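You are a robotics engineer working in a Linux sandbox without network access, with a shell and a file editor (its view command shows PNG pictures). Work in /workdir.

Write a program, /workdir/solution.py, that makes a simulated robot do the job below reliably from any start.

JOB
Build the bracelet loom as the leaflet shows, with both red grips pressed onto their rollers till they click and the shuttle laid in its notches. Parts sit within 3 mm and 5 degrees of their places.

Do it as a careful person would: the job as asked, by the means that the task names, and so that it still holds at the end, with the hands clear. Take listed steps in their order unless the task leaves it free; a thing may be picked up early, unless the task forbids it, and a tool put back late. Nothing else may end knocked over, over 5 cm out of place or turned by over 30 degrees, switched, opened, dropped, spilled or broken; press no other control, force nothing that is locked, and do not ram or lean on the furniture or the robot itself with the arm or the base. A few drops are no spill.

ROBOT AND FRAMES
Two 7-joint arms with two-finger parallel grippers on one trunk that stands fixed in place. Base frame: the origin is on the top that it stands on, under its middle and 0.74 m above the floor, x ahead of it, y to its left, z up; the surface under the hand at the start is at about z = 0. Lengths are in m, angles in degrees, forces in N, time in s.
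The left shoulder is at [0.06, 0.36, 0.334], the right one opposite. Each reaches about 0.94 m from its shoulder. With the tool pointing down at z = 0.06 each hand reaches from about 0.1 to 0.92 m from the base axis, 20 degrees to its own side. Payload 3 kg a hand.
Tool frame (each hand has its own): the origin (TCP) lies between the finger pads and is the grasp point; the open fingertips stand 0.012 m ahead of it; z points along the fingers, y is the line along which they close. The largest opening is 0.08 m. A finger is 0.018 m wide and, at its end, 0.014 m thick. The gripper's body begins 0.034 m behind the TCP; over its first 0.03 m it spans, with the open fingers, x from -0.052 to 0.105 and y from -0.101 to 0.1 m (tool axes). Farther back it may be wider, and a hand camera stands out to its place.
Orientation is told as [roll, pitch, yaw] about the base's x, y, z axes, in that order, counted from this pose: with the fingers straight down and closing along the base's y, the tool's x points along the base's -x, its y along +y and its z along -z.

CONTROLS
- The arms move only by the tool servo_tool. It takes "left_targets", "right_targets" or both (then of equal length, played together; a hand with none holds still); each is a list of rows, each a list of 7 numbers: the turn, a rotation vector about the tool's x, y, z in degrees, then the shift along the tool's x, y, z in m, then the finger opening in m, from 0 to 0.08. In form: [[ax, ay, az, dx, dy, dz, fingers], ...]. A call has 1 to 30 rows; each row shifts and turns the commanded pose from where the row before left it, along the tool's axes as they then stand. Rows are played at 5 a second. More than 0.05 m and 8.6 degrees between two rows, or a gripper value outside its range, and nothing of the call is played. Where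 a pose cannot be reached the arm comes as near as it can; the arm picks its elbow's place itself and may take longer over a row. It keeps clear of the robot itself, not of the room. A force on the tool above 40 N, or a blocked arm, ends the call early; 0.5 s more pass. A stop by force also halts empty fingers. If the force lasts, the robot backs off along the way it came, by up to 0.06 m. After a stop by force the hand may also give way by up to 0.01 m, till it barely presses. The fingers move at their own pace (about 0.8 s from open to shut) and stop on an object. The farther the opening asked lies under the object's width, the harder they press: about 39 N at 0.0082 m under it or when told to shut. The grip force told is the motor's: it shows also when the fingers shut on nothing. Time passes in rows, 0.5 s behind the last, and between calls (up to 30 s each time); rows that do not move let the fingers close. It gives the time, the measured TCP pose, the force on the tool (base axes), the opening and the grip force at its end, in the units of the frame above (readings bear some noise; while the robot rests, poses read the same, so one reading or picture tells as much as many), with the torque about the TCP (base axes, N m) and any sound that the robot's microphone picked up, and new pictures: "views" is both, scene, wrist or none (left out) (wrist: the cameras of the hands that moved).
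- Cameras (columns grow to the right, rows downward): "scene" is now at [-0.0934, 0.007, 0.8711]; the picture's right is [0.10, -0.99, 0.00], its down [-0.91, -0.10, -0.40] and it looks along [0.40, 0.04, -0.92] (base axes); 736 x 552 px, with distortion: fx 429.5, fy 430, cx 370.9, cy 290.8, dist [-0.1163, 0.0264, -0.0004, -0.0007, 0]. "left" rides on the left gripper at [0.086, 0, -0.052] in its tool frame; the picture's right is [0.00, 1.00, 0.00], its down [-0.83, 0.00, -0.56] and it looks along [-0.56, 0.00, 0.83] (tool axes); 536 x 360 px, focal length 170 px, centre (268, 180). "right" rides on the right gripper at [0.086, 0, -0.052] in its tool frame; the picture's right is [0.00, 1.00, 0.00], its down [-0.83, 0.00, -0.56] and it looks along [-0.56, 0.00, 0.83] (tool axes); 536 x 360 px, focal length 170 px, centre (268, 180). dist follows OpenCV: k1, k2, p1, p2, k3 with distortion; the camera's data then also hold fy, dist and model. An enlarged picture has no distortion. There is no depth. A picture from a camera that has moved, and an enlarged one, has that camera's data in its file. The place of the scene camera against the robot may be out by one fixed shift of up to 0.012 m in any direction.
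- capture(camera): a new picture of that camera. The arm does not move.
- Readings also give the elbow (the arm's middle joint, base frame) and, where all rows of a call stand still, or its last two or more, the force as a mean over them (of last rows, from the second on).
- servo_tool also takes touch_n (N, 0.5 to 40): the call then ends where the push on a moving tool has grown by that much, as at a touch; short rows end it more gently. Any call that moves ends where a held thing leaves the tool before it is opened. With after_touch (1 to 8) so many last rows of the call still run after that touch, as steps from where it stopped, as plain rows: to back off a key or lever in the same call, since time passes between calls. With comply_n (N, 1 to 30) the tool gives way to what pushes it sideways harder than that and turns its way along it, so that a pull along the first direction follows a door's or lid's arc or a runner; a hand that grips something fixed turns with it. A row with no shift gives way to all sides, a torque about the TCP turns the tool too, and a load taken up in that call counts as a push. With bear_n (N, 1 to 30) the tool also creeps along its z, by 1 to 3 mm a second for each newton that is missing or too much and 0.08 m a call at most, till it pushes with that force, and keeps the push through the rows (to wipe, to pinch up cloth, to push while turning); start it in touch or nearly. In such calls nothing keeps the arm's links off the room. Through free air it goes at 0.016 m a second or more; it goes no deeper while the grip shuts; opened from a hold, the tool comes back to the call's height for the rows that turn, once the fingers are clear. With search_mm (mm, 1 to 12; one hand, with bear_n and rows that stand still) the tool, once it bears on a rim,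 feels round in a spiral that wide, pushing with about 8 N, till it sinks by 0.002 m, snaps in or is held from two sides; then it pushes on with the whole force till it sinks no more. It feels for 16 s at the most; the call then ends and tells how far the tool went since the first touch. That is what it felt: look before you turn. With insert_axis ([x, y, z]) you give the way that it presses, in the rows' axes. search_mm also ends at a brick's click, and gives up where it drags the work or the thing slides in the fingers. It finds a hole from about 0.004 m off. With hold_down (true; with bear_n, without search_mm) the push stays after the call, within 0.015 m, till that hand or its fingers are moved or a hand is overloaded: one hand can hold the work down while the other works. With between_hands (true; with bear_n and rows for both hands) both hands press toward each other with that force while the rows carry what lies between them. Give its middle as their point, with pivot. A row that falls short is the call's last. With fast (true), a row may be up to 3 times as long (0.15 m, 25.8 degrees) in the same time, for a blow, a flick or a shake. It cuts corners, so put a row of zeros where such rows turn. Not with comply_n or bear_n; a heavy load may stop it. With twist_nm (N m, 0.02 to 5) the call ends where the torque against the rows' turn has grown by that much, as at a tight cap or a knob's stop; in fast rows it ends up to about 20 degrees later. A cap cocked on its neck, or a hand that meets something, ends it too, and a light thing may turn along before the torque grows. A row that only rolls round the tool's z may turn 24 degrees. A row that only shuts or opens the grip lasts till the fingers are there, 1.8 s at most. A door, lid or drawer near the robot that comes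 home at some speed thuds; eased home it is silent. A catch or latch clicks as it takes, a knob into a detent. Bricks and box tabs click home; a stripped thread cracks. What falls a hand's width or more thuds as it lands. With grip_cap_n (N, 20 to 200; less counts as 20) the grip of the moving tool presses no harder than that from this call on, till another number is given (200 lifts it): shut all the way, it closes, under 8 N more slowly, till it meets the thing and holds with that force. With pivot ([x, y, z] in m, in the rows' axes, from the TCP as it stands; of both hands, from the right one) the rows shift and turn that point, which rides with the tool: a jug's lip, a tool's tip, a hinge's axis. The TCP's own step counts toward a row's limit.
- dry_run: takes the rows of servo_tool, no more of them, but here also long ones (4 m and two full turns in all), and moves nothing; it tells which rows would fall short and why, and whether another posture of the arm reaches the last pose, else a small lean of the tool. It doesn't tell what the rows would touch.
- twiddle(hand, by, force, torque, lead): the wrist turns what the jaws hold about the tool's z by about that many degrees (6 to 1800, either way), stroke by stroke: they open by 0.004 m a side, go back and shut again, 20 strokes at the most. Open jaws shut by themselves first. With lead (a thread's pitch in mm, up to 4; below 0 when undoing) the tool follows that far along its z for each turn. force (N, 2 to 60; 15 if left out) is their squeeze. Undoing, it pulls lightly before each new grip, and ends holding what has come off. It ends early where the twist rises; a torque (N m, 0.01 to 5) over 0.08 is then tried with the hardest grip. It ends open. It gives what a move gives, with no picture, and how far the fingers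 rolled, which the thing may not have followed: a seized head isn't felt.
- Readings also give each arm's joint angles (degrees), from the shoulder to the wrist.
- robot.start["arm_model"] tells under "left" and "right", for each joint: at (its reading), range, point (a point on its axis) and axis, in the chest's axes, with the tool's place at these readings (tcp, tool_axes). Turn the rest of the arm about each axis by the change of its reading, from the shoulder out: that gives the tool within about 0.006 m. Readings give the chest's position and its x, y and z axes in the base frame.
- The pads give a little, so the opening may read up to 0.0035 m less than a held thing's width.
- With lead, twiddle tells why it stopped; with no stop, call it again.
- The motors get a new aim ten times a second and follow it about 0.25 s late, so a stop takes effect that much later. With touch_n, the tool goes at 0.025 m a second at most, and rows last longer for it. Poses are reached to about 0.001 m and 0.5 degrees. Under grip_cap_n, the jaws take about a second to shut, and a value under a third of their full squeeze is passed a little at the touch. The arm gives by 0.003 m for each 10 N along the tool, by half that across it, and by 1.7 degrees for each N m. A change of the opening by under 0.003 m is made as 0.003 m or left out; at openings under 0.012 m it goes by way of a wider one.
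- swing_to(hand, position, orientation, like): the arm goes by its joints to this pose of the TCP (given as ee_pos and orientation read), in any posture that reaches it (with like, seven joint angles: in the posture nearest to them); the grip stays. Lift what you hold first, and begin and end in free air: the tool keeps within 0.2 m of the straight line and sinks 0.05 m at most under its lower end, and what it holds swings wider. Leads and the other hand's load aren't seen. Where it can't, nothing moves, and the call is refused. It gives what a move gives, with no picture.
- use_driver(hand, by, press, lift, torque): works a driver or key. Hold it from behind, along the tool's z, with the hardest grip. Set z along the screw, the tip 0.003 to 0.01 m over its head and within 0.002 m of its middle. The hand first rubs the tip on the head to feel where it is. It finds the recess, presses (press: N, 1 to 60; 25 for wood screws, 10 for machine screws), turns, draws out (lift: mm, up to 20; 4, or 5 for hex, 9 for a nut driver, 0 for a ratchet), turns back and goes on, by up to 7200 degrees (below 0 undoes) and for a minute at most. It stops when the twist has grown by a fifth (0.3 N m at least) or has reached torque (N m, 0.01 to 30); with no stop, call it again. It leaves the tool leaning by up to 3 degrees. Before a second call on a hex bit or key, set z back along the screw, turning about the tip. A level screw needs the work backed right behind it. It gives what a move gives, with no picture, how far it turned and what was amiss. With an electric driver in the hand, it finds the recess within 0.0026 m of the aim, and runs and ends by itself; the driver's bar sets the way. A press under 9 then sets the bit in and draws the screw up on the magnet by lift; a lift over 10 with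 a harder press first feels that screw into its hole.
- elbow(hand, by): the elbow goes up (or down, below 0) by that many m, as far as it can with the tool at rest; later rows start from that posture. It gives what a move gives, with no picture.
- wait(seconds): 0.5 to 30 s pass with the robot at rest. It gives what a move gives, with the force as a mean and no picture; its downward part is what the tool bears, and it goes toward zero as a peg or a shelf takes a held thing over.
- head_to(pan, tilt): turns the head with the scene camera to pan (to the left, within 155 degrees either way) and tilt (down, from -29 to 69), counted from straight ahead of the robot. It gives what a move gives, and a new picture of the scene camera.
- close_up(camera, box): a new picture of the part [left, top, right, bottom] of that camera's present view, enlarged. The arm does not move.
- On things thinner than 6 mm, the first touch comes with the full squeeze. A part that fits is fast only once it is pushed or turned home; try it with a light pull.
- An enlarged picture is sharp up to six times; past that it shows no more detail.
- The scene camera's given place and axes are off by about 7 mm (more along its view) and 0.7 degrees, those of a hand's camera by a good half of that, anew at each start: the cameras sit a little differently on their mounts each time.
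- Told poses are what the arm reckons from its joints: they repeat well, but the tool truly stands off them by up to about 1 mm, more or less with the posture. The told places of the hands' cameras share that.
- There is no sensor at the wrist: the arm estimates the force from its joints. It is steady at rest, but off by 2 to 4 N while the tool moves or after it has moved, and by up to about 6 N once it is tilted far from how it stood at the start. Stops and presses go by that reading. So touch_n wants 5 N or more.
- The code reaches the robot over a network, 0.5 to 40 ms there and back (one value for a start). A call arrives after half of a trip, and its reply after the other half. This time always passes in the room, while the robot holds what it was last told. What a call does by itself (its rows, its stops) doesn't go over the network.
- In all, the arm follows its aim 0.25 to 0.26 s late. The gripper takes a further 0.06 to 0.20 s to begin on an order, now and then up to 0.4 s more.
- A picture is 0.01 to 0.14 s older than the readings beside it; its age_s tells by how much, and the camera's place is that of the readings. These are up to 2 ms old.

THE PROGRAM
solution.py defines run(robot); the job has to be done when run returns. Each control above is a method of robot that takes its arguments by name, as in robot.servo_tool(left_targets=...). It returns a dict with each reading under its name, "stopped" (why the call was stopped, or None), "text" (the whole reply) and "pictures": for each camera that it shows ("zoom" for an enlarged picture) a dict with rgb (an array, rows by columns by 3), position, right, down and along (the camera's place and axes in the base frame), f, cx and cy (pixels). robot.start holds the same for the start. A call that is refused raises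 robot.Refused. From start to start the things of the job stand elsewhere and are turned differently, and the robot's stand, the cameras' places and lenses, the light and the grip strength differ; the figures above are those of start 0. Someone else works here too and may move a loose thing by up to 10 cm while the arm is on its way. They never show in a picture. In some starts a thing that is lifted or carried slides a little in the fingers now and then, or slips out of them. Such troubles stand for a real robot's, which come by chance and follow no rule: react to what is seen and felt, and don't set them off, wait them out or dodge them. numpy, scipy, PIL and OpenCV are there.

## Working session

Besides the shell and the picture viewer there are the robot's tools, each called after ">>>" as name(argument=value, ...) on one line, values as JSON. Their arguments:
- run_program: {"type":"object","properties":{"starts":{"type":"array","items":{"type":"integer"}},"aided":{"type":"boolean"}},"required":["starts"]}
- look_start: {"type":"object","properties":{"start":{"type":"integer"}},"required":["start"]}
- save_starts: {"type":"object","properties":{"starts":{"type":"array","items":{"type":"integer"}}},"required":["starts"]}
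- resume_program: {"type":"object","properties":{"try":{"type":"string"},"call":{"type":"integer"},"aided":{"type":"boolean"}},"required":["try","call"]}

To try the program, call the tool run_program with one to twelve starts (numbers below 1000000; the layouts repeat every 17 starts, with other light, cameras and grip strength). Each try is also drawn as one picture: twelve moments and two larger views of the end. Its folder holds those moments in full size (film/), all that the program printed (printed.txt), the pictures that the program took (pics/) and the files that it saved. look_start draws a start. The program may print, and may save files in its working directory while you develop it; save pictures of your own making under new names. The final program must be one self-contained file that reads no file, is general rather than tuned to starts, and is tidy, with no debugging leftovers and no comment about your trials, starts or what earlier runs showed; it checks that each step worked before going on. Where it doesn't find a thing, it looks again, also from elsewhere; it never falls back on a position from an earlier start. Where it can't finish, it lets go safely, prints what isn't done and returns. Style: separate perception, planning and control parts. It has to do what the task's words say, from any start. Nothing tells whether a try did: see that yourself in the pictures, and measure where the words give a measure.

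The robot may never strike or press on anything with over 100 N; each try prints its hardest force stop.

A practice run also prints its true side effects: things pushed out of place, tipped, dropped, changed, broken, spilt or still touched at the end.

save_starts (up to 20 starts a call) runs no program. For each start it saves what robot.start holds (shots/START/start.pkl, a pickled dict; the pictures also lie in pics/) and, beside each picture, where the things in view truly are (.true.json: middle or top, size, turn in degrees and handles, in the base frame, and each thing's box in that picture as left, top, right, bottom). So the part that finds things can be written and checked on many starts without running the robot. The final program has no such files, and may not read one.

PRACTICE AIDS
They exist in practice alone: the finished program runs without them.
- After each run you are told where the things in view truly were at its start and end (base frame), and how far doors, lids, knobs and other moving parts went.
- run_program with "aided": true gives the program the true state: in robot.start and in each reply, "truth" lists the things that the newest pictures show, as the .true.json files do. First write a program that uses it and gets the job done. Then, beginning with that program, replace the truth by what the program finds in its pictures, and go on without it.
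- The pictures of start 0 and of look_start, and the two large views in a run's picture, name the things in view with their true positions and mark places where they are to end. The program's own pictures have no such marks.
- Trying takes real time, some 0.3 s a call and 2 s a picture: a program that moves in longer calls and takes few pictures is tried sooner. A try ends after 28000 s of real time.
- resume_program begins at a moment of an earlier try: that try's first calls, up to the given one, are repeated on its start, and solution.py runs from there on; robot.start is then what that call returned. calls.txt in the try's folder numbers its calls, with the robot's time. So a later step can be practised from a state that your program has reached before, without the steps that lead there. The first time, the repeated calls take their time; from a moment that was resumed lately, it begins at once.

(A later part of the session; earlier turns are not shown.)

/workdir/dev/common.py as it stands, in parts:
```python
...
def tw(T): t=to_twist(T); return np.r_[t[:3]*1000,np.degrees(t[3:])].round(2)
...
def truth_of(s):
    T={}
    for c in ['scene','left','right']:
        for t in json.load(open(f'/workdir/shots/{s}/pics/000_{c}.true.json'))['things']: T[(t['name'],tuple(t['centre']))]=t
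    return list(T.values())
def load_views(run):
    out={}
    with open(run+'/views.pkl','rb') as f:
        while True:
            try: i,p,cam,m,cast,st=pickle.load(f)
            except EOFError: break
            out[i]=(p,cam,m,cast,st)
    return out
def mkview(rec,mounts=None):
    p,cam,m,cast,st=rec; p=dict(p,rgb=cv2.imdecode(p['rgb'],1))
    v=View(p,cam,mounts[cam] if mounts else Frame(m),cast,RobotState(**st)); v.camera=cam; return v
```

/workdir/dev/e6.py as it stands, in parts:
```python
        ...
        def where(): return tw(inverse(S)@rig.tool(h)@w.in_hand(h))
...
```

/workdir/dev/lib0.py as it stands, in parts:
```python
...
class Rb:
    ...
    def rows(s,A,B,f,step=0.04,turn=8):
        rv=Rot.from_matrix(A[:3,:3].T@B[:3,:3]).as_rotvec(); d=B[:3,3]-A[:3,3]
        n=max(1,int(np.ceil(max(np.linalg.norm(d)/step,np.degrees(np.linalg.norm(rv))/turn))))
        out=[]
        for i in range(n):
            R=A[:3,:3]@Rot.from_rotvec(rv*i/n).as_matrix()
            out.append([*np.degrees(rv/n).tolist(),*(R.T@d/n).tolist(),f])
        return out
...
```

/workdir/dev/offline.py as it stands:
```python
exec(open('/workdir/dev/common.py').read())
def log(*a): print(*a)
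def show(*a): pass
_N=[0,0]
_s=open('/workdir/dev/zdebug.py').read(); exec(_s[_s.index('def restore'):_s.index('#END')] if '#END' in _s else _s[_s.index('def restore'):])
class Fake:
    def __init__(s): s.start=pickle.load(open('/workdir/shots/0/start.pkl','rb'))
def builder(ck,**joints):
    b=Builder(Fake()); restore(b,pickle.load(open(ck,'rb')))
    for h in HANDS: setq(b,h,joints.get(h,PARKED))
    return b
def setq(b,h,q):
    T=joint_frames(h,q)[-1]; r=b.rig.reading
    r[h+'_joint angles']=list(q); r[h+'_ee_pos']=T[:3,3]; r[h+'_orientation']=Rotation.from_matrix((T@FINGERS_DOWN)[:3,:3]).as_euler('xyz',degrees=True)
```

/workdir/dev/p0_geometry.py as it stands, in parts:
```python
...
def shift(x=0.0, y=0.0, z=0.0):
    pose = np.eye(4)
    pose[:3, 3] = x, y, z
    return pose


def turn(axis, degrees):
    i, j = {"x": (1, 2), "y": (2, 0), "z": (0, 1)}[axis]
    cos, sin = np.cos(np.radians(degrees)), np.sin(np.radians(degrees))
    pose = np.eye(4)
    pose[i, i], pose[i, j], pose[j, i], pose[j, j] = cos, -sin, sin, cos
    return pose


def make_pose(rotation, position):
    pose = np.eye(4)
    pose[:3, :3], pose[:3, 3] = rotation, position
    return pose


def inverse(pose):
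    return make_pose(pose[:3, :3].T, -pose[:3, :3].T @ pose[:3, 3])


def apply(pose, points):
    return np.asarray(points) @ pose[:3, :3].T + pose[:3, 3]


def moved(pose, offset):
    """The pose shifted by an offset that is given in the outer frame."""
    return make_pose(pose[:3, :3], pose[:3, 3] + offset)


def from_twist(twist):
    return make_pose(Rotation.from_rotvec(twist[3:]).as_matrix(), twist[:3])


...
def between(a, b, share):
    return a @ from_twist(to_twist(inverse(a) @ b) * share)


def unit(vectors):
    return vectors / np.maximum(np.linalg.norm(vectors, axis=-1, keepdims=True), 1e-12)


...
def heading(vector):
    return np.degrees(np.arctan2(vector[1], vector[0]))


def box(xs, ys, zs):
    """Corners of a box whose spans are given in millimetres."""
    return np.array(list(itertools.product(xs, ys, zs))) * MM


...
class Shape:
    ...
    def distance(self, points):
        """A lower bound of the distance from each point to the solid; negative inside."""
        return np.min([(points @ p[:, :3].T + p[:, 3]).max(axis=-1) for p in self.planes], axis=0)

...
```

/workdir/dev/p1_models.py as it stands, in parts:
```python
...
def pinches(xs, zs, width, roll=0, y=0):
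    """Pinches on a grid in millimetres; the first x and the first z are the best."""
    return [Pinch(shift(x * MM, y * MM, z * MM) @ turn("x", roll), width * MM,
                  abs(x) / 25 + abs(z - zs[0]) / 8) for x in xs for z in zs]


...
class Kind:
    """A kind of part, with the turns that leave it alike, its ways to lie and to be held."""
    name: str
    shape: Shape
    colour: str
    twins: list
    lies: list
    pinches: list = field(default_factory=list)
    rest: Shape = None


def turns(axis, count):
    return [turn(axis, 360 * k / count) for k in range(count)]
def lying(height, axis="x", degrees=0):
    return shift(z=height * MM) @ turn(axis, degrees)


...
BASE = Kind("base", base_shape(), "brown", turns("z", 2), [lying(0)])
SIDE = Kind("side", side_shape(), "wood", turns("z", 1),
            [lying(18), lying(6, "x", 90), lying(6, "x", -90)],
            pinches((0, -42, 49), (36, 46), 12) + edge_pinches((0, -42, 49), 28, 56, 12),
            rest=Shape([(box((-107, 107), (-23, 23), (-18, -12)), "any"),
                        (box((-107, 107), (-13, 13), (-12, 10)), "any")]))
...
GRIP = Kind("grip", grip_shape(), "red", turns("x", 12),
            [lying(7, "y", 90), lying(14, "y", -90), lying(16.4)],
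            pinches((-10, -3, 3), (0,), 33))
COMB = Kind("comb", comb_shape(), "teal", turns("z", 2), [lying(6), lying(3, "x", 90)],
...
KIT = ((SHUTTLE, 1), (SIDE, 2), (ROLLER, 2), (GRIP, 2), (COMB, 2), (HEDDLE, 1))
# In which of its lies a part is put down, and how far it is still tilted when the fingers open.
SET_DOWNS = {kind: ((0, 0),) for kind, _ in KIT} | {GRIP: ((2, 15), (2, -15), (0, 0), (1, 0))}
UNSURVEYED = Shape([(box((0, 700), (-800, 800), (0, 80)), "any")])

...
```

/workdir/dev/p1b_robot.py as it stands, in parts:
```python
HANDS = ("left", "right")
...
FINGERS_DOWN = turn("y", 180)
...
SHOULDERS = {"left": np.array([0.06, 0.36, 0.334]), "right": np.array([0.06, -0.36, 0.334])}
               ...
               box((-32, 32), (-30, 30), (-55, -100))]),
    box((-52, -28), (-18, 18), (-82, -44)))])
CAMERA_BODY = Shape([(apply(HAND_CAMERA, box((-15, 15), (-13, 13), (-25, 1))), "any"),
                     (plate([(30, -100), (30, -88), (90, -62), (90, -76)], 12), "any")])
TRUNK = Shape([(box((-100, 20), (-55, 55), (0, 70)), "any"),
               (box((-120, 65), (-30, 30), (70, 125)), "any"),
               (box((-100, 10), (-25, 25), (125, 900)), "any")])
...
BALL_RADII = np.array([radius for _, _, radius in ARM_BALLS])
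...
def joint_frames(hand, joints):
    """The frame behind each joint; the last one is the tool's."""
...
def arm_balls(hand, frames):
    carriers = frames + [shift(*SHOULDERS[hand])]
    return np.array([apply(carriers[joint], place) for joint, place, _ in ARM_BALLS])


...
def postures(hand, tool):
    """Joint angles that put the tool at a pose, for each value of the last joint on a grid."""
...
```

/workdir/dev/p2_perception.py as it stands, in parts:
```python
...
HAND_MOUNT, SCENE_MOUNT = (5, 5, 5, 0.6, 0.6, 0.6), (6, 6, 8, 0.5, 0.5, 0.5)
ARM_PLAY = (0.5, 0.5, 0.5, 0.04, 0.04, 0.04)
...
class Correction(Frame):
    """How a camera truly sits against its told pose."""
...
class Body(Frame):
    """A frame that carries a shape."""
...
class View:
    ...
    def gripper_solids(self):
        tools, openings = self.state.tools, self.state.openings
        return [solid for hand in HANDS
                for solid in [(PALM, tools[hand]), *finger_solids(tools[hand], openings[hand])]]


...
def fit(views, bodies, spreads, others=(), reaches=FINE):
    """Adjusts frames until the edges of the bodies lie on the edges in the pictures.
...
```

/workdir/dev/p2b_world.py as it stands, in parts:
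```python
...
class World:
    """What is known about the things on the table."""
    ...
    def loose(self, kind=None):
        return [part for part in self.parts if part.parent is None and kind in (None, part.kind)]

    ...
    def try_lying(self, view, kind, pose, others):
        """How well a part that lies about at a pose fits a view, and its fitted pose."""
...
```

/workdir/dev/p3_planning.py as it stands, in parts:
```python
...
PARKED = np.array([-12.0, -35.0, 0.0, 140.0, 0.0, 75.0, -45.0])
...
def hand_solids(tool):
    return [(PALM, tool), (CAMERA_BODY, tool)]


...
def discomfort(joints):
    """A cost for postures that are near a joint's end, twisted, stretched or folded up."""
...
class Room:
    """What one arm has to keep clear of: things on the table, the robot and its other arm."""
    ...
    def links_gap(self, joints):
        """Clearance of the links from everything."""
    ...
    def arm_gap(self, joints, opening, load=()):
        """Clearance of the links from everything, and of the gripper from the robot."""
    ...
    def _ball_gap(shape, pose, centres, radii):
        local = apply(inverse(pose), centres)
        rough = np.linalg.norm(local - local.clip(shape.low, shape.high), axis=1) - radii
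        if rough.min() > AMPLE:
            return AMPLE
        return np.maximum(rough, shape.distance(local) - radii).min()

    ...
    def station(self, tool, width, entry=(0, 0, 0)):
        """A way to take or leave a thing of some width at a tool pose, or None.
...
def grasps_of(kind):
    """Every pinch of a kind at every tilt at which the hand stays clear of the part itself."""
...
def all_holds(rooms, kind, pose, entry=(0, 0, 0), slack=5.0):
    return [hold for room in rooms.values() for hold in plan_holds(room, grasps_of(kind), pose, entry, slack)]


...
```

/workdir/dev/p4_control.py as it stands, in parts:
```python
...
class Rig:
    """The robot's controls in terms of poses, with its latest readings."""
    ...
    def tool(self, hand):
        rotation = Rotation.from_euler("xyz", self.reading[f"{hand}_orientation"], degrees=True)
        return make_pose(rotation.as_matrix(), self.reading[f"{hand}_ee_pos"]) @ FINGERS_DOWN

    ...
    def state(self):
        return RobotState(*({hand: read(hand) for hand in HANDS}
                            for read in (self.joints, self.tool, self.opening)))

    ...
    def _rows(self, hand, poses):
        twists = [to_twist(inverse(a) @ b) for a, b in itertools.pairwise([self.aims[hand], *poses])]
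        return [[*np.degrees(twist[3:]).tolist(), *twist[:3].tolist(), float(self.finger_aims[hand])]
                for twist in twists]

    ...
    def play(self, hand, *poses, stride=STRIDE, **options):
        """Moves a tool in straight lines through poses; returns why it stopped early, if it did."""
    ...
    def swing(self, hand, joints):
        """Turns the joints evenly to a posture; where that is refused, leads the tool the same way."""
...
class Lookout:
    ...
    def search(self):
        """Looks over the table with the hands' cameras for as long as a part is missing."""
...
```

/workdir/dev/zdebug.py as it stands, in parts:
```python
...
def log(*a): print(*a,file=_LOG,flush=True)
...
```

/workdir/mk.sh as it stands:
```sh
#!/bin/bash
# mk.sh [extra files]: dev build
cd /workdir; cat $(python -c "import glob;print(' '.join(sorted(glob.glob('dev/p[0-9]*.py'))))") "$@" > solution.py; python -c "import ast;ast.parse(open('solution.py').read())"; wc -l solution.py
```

View /tmp/a.png

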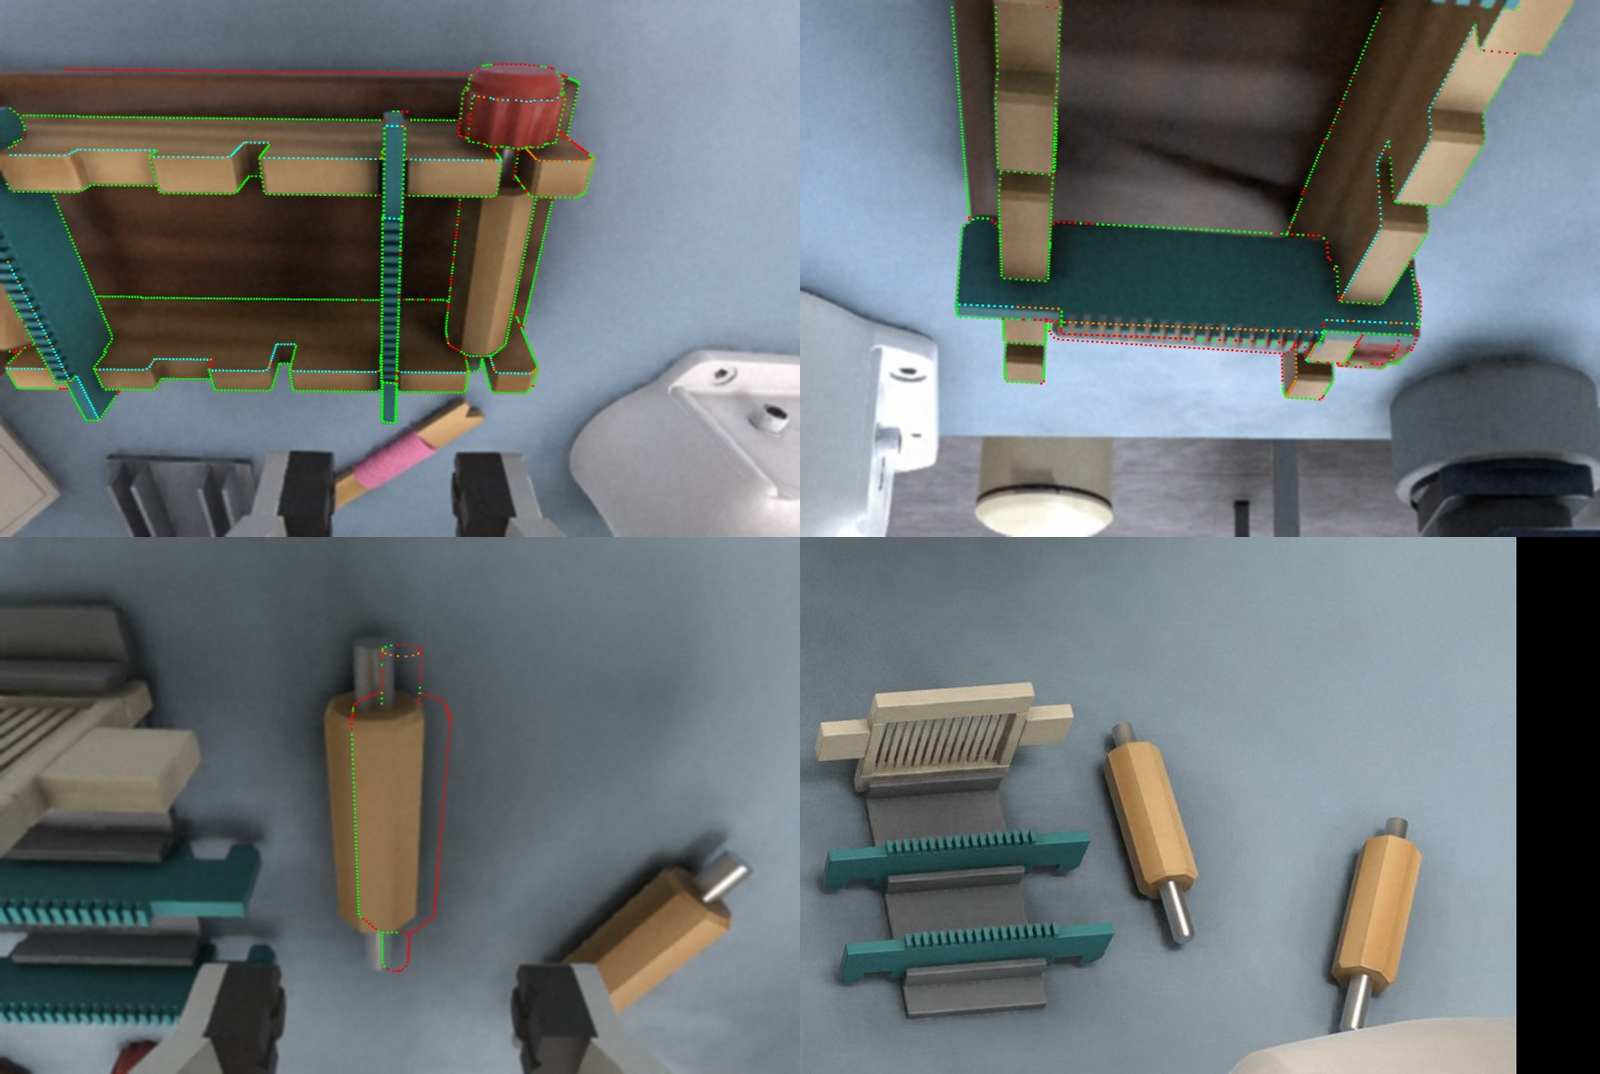

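```bash
cd /workdir; cat > dev/t_scene.py <<'E'
exec(open('/workdir/dev/common.py').read())
import re
K={k.name:k for k,_ in KIT}; NAME=dict(side='loom side',roller='warp roller',grip='roller grip',comb='warp comb',heddle='heddle',shuttle='shuttle')
for s in (0,1,2,4,5,7,9,14):
    R=f'/workdir/runs/021_start{s}'; V=load_views(R); ck=pickle.load(open(sorted(glob.glob(R+'/ck*.pkl'),key=lambda f:int(f.split('ck')[-1][:-4]))[0],'rb'))
    L=open(R+'/log.txt').read().split('CHECKPOINT')[0]
    F=[(int(a),K[b],np.array(c.split(),float)) for a,b,c in re.findall(r'view (\d+) scene\nfound (\w+) 0.[5-9]\d? \[(.*)\]',L)]
    base=Body(BASE.shape,ck['base']); mounts={c:Correction() for c in ck['mounts']}
    for c in mounts: mounts[c].local=ck['mounts'][c]
    T=truth_of(s)
    def errs():
        out=[]
        for i,k,t in F:
            pose=from_twist(np.r_[t[:3]/1000,np.radians(t[3:])]); sc,pose=World().try_lying(mkview(V[i],mounts),k,pose,[])
            m=apply(pose,k.shape.middle); out.append(min(np.linalg.norm((m-t['centre'])[:2]) for t in T if t['name']==NAME[k.name])*1000)
        return np.round(out,1)
    print(s,'old',errs())
    views=[mkview(V[i],mounts) for i in range(2,8)]
    fit(views,[base],{base:(20,20,.01,.01,.01,5),**{mounts[h]:HAND_MOUNT for h in HANDS},**{v.play:ARM_PLAY for v in views}})
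    fit([mkview(V[8],mounts)],[base],{mounts['scene']:SCENE_MOUNT})
    print(s,'new',errs(),tw(mounts['scene'].local),(base.local[:2,3]-T[0]['centre'][:2])*1000,(heading(base.local[:3,0])-T[0]['yaw']+90)%180-90)
E
python dev/t_scene.py
```

```text
0 old [1.  1.  2.1 0.7 1.6 1.  1.2 0.8 1.1 0.9]
0 new [0.1 1.  0.5 1.1 0.7 0.8 1.  0.6 1.  0.6] [-7.68  8.89  3.97  1.27  0.04 -0.3 ] [1.047 0.559] -0.28759510662911225
1 old [1.3 1.2 1.2 0.8 1.7 0.2 2.4 0.4 0.6 0.8]
1 new [0.9 1.3 1.4 0.4 0.2 0.4 1.5 0.3 0.5 0.4] [-0.24 -0.73 -2.79  0.71 -0.54 -0.04] [0.247 0.327] 0.34523470925194033
2 old [3.  2.5 2.6 3.6 3.9 1.4 1.8 2.3 2.7 3. ]
2 new [1.4 0.8 0.8 1.9 1.9 1.2 1.2 1.3 1.5 1.6] [ 2.9  -1.18  8.6   0.45 -0.63 -0.06] [-0.405  0.403] -0.31612402761646763
4 old [6.4 6.6 6.1 6.5 9.9 1.5 3.7 3.5 4.5 4.4]
4 new [6.2 5.7 5.2 5.3 8.8 1.2 3.  2.7 3.5 3.1] [-11.67  -9.23   6.    -1.12   0.56  -0.39] [-0.276  0.263] 0.3969060010724945
5 old [2.4 2.8 3.  2.7 1.9 3.2 3.  1.5 1.3 2.1]
5 new [1.7 2.3 2.8 1.6 0.7 2.4 2.2 0.7 0.5 1.2] [ -7.07   6.16 -10.8   -0.34   0.08  -0.26] [-0.386 -0.009] 0.11375671342126736
7 old [1.3 2.  1.5 1.  1.1 0.4 0.5 1.2 1.5]
7 new [0.7 1.3 1.3 0.8 0.3 0.7 0.4 0.4 0.4] [ 2.35  5.44 -3.15 -0.37  0.28 -0.14] [-1.022 -0.749] 0.08886989736947726
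9 old [1.7 1.3 1.3 3.3 2.4 1.6 2.7 0.9 1.1 1.5]
9 new [1.2 1.1 1.  3.4 2.7 1.8 2.9 1.1 1.3 1.4] [-5.77  0.86 -3.41  0.09  1.13  0.15] [ 0.126 -0.221] 0.24622196683986886
14 old [0.6 1.3 1.9 1.3 1.6 0.6 1.  1.4 1.  0.7]
14 new [0.2 1.4 2.  0.6 0.3 0.8 0.4 1.1 0.6 0.2] [-1.78  9.8   6.72 -0.35 -0.11  0.07] [-0.155 -0.4  ] 0.17039844486032507
```

```bash
cd /workdir; python - <<'E'
def sub(p,*pairs):
    s=open(p).read()
    for a,b in zip(pairs[::2],pairs[1::2]):
        assert s.count(a)==1,(p,a,s.count(a))
        s=s.replace(a,b)
    open(p,'w').write(s)
open('dev/sub.py','w').write('''def sub(p,*pairs):
    import glob
    p,=glob.glob('/workdir/dev/'+p+'*.py'); s=open(p).read()
    for a,b in zip(pairs[::2],pairs[1::2]):
        assert s.count(a)==1,(p,a,s.count(a))
        s=s.replace(a,b)
    open(p,'w').write(s)
def block(p,start,end,new):
    import glob
    p,=glob.glob('/workdir/dev/'+p+'*.py'); s=open(p).read()
    assert s.count(start)==1,(start,s.count(start))
    i=s.index(start); j=s.index(end,i+1) if end else len(s)
    open(p,'w').write(s[:i]+new+s[j:])
''')
sub('dev/p1_models.py',
'''    rest: Shape = None
''','''    rest: Shape = None
    tilts: tuple = (0, 15, 30, 45, 60, 75)
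    stand_backs: tuple = (0,)
''',
'''            pinches((-10, -3, 3), (0,), 33))''','''            pinches((-10, -7, -3, 3), (0,), 33), tilts=(0, 15, 35, 45, 55, 75), stand_backs=(0, 6))''',
'''# In which of its lies a part is put down, and how far it is still tilted when the fingers open.
SET_DOWNS = {kind: ((0, 0),) for kind, _ in KIT} | {GRIP: ((2, 15), (2, -15), (0, 0), (1, 0))}
''','',
'''[lying(7, "y", 90), lying(14, "y", -90), lying(16.4)]''','''[lying(16.4), lying(7, "y", 90), lying(14, "y", -90)]''')
sub('dev/p1b_robot.py','(-82, -44)','(-82, -46)','box((-15, 15), (-13, 13), (-25, 1))','box((-15, 15), (-11, 12), (-25, 0))')
E
python - <<'E'
exec(open('/workdir/dev/offline.py').read())
b=builder('/workdir/runs/021_start9/ck78.pkl'); w=b.world
for part in w.loose(SIDE):
    rooms=b.arms.rooms(part)
    for h in sorted(all_holds(rooms,SIDE,part.local),key=lambda h:h.cost):
        if h.hand=='right' and h.cost<2.5:
            r=rooms['right']; q=h.station.joints; B=arm_balls('right',joint_frames('right',q))
            print(h.hand,round(h.cost,2),tw(h.station.tool@FINGERS_DOWN),q.round(),r.arm_gap(q,.03),r.arm_gap(h.station.hover_joints,.03),(np.linalg.norm(B[:,None]-r.other_balls,axis=-1)-BALL_RADII[:,None]-BALL_RADII).min())
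for h in HANDS:
  print(joint_frames(h,PARKED)[-1]); r=Room(h,[])
  print(min(r.arm_gap(PARKED,.02,[(SIDE.shape,inverse(g.pose))]) for g in grasps_of(SIDE)))
E
grep -A8 "CHECKPOINT 78" runs/021_start9/log.txt | cut -c1-250
```

```text
right 0.96 [246.27 311.84  54.    11.44  11.96 -86.91] [  48.   49.   27.  100.  -34.   24. -179.] 0.021738771294884204 0.020549089482540417 0.04469093956556355
right 1.19 [246.27 311.84  54.     0.     0.    92.55] [ 42.  57.  40.  88. -44.  52.   5.] 0.011056226872712072 0.010388671385525447 0.02898678080968553
right 1.19 [246.27 311.84  54.    -0.    -0.   -87.45] [  36.   63.   49.   87.  -54.   57. -171.] 0.014535993926229285 0.013521838460839902 0.028986780809685392
right 2.24 [246.27 311.84  64.    11.44  11.96 -86.91] [  47.   48.   28.  101.  -34.   25. -179.] 0.020549089482540514 0.019104294390050625 0.043084458294873285
right 2.39 [248.45 262.89  54.    -0.    -0.   -87.45] [  48.   45.   28.  102.  -30.   41. -181.] 0.03 0.03 0.05508616331164104
right 2.45 [246.27 311.84  64.    12.11 -11.58  91.97] [ 54.  45.  20. 102. -21.  22.  -7.] 0.013517069141610355 0.0093110222211749 0.04308445829487337
right 2.45 [246.27 311.84  64.    -0.    -0.   -87.45] [  36.   62.   50.   87.  -54.   57. -171.] 0.014535993926229618 0.009701361578826756 0.027485687648676815
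right 2.45 [248.45 262.89  54.     0.     0.    92.55] [ 53.  43.  21. 102. -23.  39.  -5.] 0.026968328245696338 0.024894502633670476 0.04842465098207213
[[-0.839  0.545  0.     0.419]
 [ 0.545  0.839  0.     0.436]
 [-0.     0.    -1.     0.413]
 [ 0.     0.     0.     1.   ]]
0.03
[[-0.839 -0.545  0.     0.419]
 [-0.545  0.839 -0.    -0.436]
 [-0.    -0.    -1.     0.413]
 [ 0.     0.     0.     1.   ]]
0.03
CHECKPOINT 78 cpu 105
===== back side right 1.5 lean 15
  #79 t147.5 swing_to right 0  [0.3129, 0.1243, 0.2218] [2.3, 9.9, -132.6] F [0.9, 3.3, 0.2] M [-0.41, 0.11, -0.06] g 0.0338 dq1  
  #80 t149.2 swing_to right 0  [0.2467, 0.3118, 0.1242] [-0.1, 14.9, -87.4] F [2.2, 1.9, 1.3] M [-0.55, 0.22, 0.04] g 0.0338 dq1  
  #82 view 33 right
confirm side 0.99 [ 0.52 -1.01  0.    0.    0.   -0.1 ]
  #83 t151.1 servo_tool right 4  [0.2459, 0.3116, 0.1135] [-0.1, 15.0, -87.5] F [2.8, 2.0, 1.5] M [-0.33, 0.21, 0.09] g 0.0338   {'right hand out of reach, approached as far as the arm can': "row 1 (row 1: the arm would meet the robot's body; short b
SETBACK the right hand was stopped: out of reach
  #86 t154.1 servo_tool right 2  [0.2463, 0.3112, 0.1596] [-0.1, 15.0, -87.6] F [2.2, 0.0, 0.5] M [-0.25, 0.24, 0.08] g 0.0338   
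```

```bash
cd /workdir; python - <<'E'
exec(open('/workdir/dev/offline.py').read())
q=np.array([48,49,27,100,-34,24,-179.]); F=joint_frames('right',q); B=arm_balls('right',F); r=Room('right',[])
d=TRUNK.distance(B)-BALL_RADII; print((d*1000).round(), B[d.argmin()])
print([[round(Room._ball_gap(s,p,B[k:k+1],BALL_RADII[k:k+1])*1000) for k in range(8,17)] for s,p in hand_solids(F[-1])])
print([Room._ball_gap(s,p,r.other_balls,BALL_RADII) for s,p in hand_solids(F[-1])])
E
grep -h "out of reach" runs/021*/log.txt | sed 's/.*approached as far//' | cut -c1-160 | sort | uniq -c | head; grep -c REFUSED runs/021*/log.txt; ls runs/021_start9/film
```

```text
[195. 235. 235. 225. 194. 278. 205. 180. 116. 106. 192. 182. 190. 150. 125.  82. 187. 132. 165. 176. 176. 223. 191.] [0.193 0.172 0.231]
[[30, 30, 30, 30, 30, 30, 30, 30, 30], [30, 30, 30, 30, 30, 30, 30, 30, 30]]
[np.float64(0.019245640367886313), 0.03]
      1  as the arm can': "row 1 (row 1: the arm would meet the robot's body; short by 0.007 m and 0.0 degrees)"}
      4  as the arm can': "row 1 (row 1: the arm would meet the robot's body; short by 0.008 m and 0.0 degrees)"}
      1  as the arm can': 'row 1 (row 1: the arm would meet the other arm; short by 0.011 m and 0.0 degrees)', 'stops so far': '2, the hardest at 46 N'}
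      1  as the arm can': 'row 5 (row 5: the arm would meet the other arm; short by 0.005 m and 0.0 degrees)', 'stops so far': '2, the hardest at 46 N'}
      1  as the arm can': 'row 6 (row 6: the arm would meet the other arm; short by 0.009 m and 0.0 degrees)', 'stops so far': '1, the hardest at 46 N'}
      7 SETBACK the right hand was stopped: out of reach
runs/021_start0/log.txt:2
runs/021_start1/log.txt:0
runs/021_start14/log.txt:0
runs/021_start2/log.txt:0
runs/021_start4/log.txt:0
runs/021_start5/log.txt:0
runs/021_start7/log.txt:1
runs/021_start9/log.txt:0
00_0s.png
01_13s.png
02_27s.png
03_46s.png
04_87s.png
05_98s.png
06_125s.png
07_141s.png
08_160s.png
09_176s.png
10_193s.png
11_218s.png
```

View /workdir/runs/021_start9/film.png

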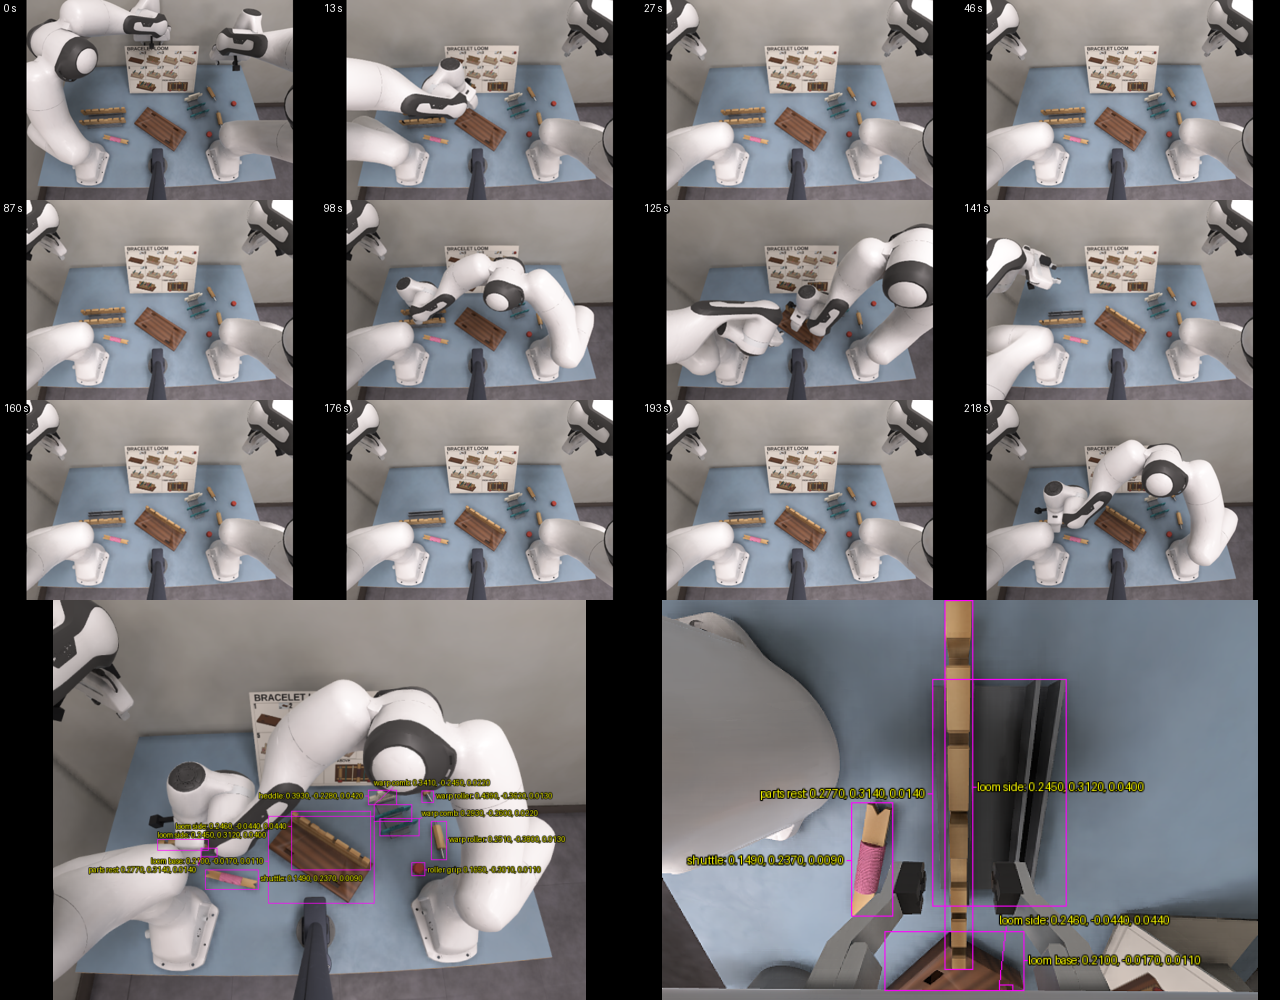

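```bash
cd /workdir; cat > dev/e11.py <<'E'
def run(robot):
    import re
    rig=Rig(robot); out=[]
    for h in HANDS: rig.play(h,moved(rig.aims[h],(0,0,.38-rig.aims[h][2,3]))); rig.swing(h,PARKED)
    def probe(tag,h,A,B,via=()):
        steps=[*via,*[between(A,B,k/27) for k in range(28)]]
        try: r=robot.dry_run(**{h+'_targets':rig._rows(h,steps)})
        except robot.Refused as e: out.append((tag,h,steps,'REFUSED '+str(e),vars(rig.state()))); return
        out.append((tag,h,steps,r['text'],vars(rig.state())))
    h='right'
    for tag,start,ends in (('other',(.33,.25),[(.12,.33)]),('own',(.33,-.2),[(.13,-.31)]),('trunk',(.22,0),[(.04,0),(.02,-.08)])):
        for yaw in (0,-45,-90,-135):
            T=shift(*start,.25)@turn('z',yaw)@FINGERS_DOWN; q=postures(h,T); rig.swing(h,q[discomfort(q).argmin()])
            for e in ends:
              for z in (.02,.06,.12):
                for tilt in (0,30):
                    R=turn('z',yaw)@FINGERS_DOWN@turn('y',tilt); probe((tag,yaw,z,tilt),h,shift(*start,z)@R,shift(*e,z)@R)
    _pk.dump(out,open('probe.pkl','wb'))
    print(out[0][3][:1500])
E
./mk.sh dev/zdebug.py dev/e11.py
```

```text
2316 solution.py
```

>>> run_program(starts=[2], aided=true)

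```text
start 2: the program ran to its end; ended at 56 s after 112 calls; force stops 0; side effects: none; picture: runs/023_start2/film.png
truly, at the start (base frame, m): loom base middle [0.311, 0.144, 0.011], turned 173.0 degrees; loom side middle [0.413, 0.439, 0.04], turned -100.0 degrees; warp roller middle [0.273, -0.238, 0.013], turned -91.0 degrees; warp comb middle [0.38, -0.12, 0.022], turned -100.0 degrees; loom side middle [0.477, 0.428, 0.04], turned -100.0 degrees; warp roller middle [0.411, -0.299, 0.013], turned -114.0 degrees; warp comb middle [0.43, -0.128, 0.022], turned -100.0 degrees; heddle middle [0.484, -0.137, 0.042], turned -100.0 degrees; shuttle middle [0.263, 0.34, 0.009], turned 38.0 degrees; roller grip middle [0.197, -0.045, 0.011], turned 17.0 degrees; roller grip middle [0.319, 0.018, 0.011], turned -22.0 degrees; leaflet middle [0.634, 0.15, 0.133], turned -90.0 degrees; parts rest middle [0.445, 0.434, 0.014], turned -100.0 degrees; parts rest middle [0.432, -0.129, 0.009], turned -100.0 degrees
truly, at the end (base frame, m): loom base middle [0.311, 0.144, 0.011], turned 173.0 degrees; loom side middle [0.413, 0.439, 0.04], turned -100.0 degrees; warp roller middle [0.273, -0.238, 0.013], turned -91.0 degrees; warp comb middle [0.38, -0.12, 0.022], turned -100.0 degrees; loom side middle [0.477, 0.428, 0.04], turned -100.0 degrees; warp roller middle [0.411, -0.299, 0.013], turned -114.0 degrees; warp comb middle [0.43, -0.128, 0.022], turned -100.0 degrees; heddle middle [0.484, -0.137, 0.042], turned -100.0 degrees; shuttle middle [0.263, 0.34, 0.009], turned 38.0 degrees; roller grip middle [0.197, -0.045, 0.011], turned 17.0 degrees; roller grip middle [0.319, 0.018, 0.011], turned -22.0 degrees; parts rest middle [0.432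, -0.129, 0.009], turned -100.0 degrees; parts rest middle [0.445, 0.434, 0.014], turned -100.0 degrees
right hand would fall short: row 12, 13, 14, 15, 16, 17, 18, 19, 20, 21, 22, 23, 24, 25, 26, 27, 28 (row 12: the arm would meet the robot's body; short by 0.006 m and 0.0 degrees; no clear posture reaches the last pose from here)
```

```bash
cd /workdir; cat > dev/t_guard.py <<'E'
exec(open('/workdir/dev/common.py').read())
import re,collections
r=Room('right',[]); rows=collections.defaultdict(list)
for tag,h,steps,text,st in pickle.load(open('/workdir/runs/023_start2/probe.pkl','rb')):
    m=re.search(r'\(row (\d+): (.*?); short by ([\d.]+) m',text)
    if not m or m[1]=='1': rows[tag[:2]].append(f'z{tag[2]*100:.0f}t{tag[3]}:-'); continue
    k=int(m[1])-1; d=unit((steps[-1]-steps[0])[:3,3]); T=moved(steps[k],-d*float(m[3]))
    q=postures(h,T); q=q[np.argsort(discomfort(q))][:40:4]
    g=max((r.arm_gap(j,.08) for j in q),default=np.nan); lg=max((r.links_gap(j) for j in q),default=np.nan)
    rows[tag[:2]].append(f'z{tag[2]*100:.0f}t{tag[3]}:{g*1000:.0f}'+('L' if lg==g else '')+('' if 'body' in m[2] else '*'+m[2][-8:]))
for k,v in rows.items(): print(k,' '.join(v))
E
python dev/t_guard.py
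```

```text
('other', 0) z2t0:28 z2t30:25 z6t0:30L z6t30:24 z12t0:-3*ther arm z12t30:-9*ther arm
('other', -45) z2t0:30L z2t30:24 z6t0:30L z6t30:23*ther arm z12t0:30L*ther arm z12t30:-5*ther arm
('other', -90) z2t0:21 z2t30:14 z6t0:25 z6t30:24 z12t0:-8*ther arm z12t30:13
('other', -135) z2t0:12 z2t30:16 z6t0:15 z6t30:22 z12t0:-12 z12t30:13L
('own', 0) z2t0:19 z2t30:20L z6t0:-26L*houlder) z6t30:-14L z12t0:-26L*houlder) z12t30:-20L
('own', -45) z2t0:24 z2t30:13L z6t0:nan*houlder) z6t30:nan*houlder) z12t0:-25L*houlder) z12t30:-23L*houlder)
('own', -90) z2t0:3 z2t30:17 z6t0:-26L*houlder) z6t30:17 z12t0:-26L*houlder) z12t30:nan*houlder)
('own', -135) z2t0:30L z2t30:- z6t0:14L*houlder) z6t30:- z12t0:3L z12t30:-
('trunk', 0) z2t0:-16 z2t30:-18 z6t0:-19 z6t30:-4 z12t0:-10 z12t30:-18 z2t0:-10 z2t30:-7 z6t0:-27 z6t30:-6 z12t0:-20L z12t30:-
('trunk', -45) z2t0:-19L z2t30:-7 z6t0:-26 z6t30:-6 z12t0:-6 z12t30:-6 z2t0:-24 z2t30:- z6t0:-19 z6t30:- z12t0:-14 z12t30:-
('trunk', -90) z2t0:-25L z2t30:-23 z6t0:-27 z6t30:-25 z12t0:-6 z12t30:-10 z2t0:-25L z2t30:1 z6t0:-16 z6t30:10 z12t0:- z12t30:9
('trunk', -135) z2t0:-28 z2t30:-35L z6t0:-27 z6t30:-21 z12t0:-22 z12t30:-15L z2t0:-25L z2t30:-35L z6t0:-27 z6t30:-27 z12t0:-13 z12t30:-20L
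```

```bash
cd /workdir; cat >> dev/t_guard.py <<'E'
from scipy.optimize import least_squares
D=[]
for tag,h,steps,text,st in pickle.load(open('/workdir/runs/023_start2/probe.pkl','rb')):
    m=re.search(r'\(row (\d+): (.*?); short by ([\d.]+) m',text)
    if m and m[1]!='1' and 'body' in m[2] and tag[0]!='trunk':
        T=moved(steps[int(m[1])-1],-unit((steps[-1]-steps[0])[:3,3])*float(m[3])); D.append((tag,T,SHOULDERS['left' if tag[0]=='other' else 'right']))
D.append(('run9',make_pose(Rotation.from_euler('xyz',[0,15,-87.5],degrees=True).as_matrix(),[.2459,.3116,.1135])@FINGERS_DOWN,SHOULDERS['left']))
def g(p): return np.array([min(s.distance(apply(inverse(P),(S+(p[0],0,p[1]))[None]))[0]-p[2] for s,P in gripper_solids(T,.08)) for _,T,S in D])*1000
f=least_squares(lambda p: np.where(g(p)>0,3,.5)*g(p),[-.02,-.25,.12],loss='soft_l1',f_scale=3); print(f.x,g(f.x).round())
print([ (t[0],*t[1:]) for t,_,_ in D])
E
python dev/t_guard.py | tail -2
```

```text
[ 0.035 -0.235  0.082] [-18. -26. -18. -24. -39. -23. -19. -20.   0. -20. -11. -14. -27. -12. -25. -15. -14. -13.   5. -12. -12. -17. -23. -22.   0. -33. -19.   7. 111.   0.]
[('other', 0, 0.02, 0), ('other', 0, 0.02, 30), ('other', 0, 0.06, 0), ('other', 0, 0.06, 30), ('other', -45, 0.02, 0), ('other', -45, 0.02, 30), ('other', -45, 0.06, 0), ('other', -90, 0.02, 0), ('other', -90, 0.02, 30), ('other', -90, 0.06, 0), ('other', -90, 0.06, 30), ('other', -90, 0.12, 30), ('other', -135, 0.02, 0), ('other', -135, 0.02, 30), ('other', -135, 0.06, 0), ('other', -135, 0.06, 30), ('other', -135, 0.12, 0), ('other', -135, 0.12, 30), ('own', 0, 0.02, 0), ('own', 0, 0.02, 30), ('own', 0, 0.06, 30), ('own', 0, 0.12, 30), ('own', -45, 0.02, 0), ('own', -45, 0.02, 30), ('own', -90, 0.02, 0), ('own', -90, 0.02, 30), ('own', -90, 0.06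, 30), ('own', -135, 0.02, 0), ('own', -135, 0.12, 0), ('r', 'u', 'n', '9')]
```

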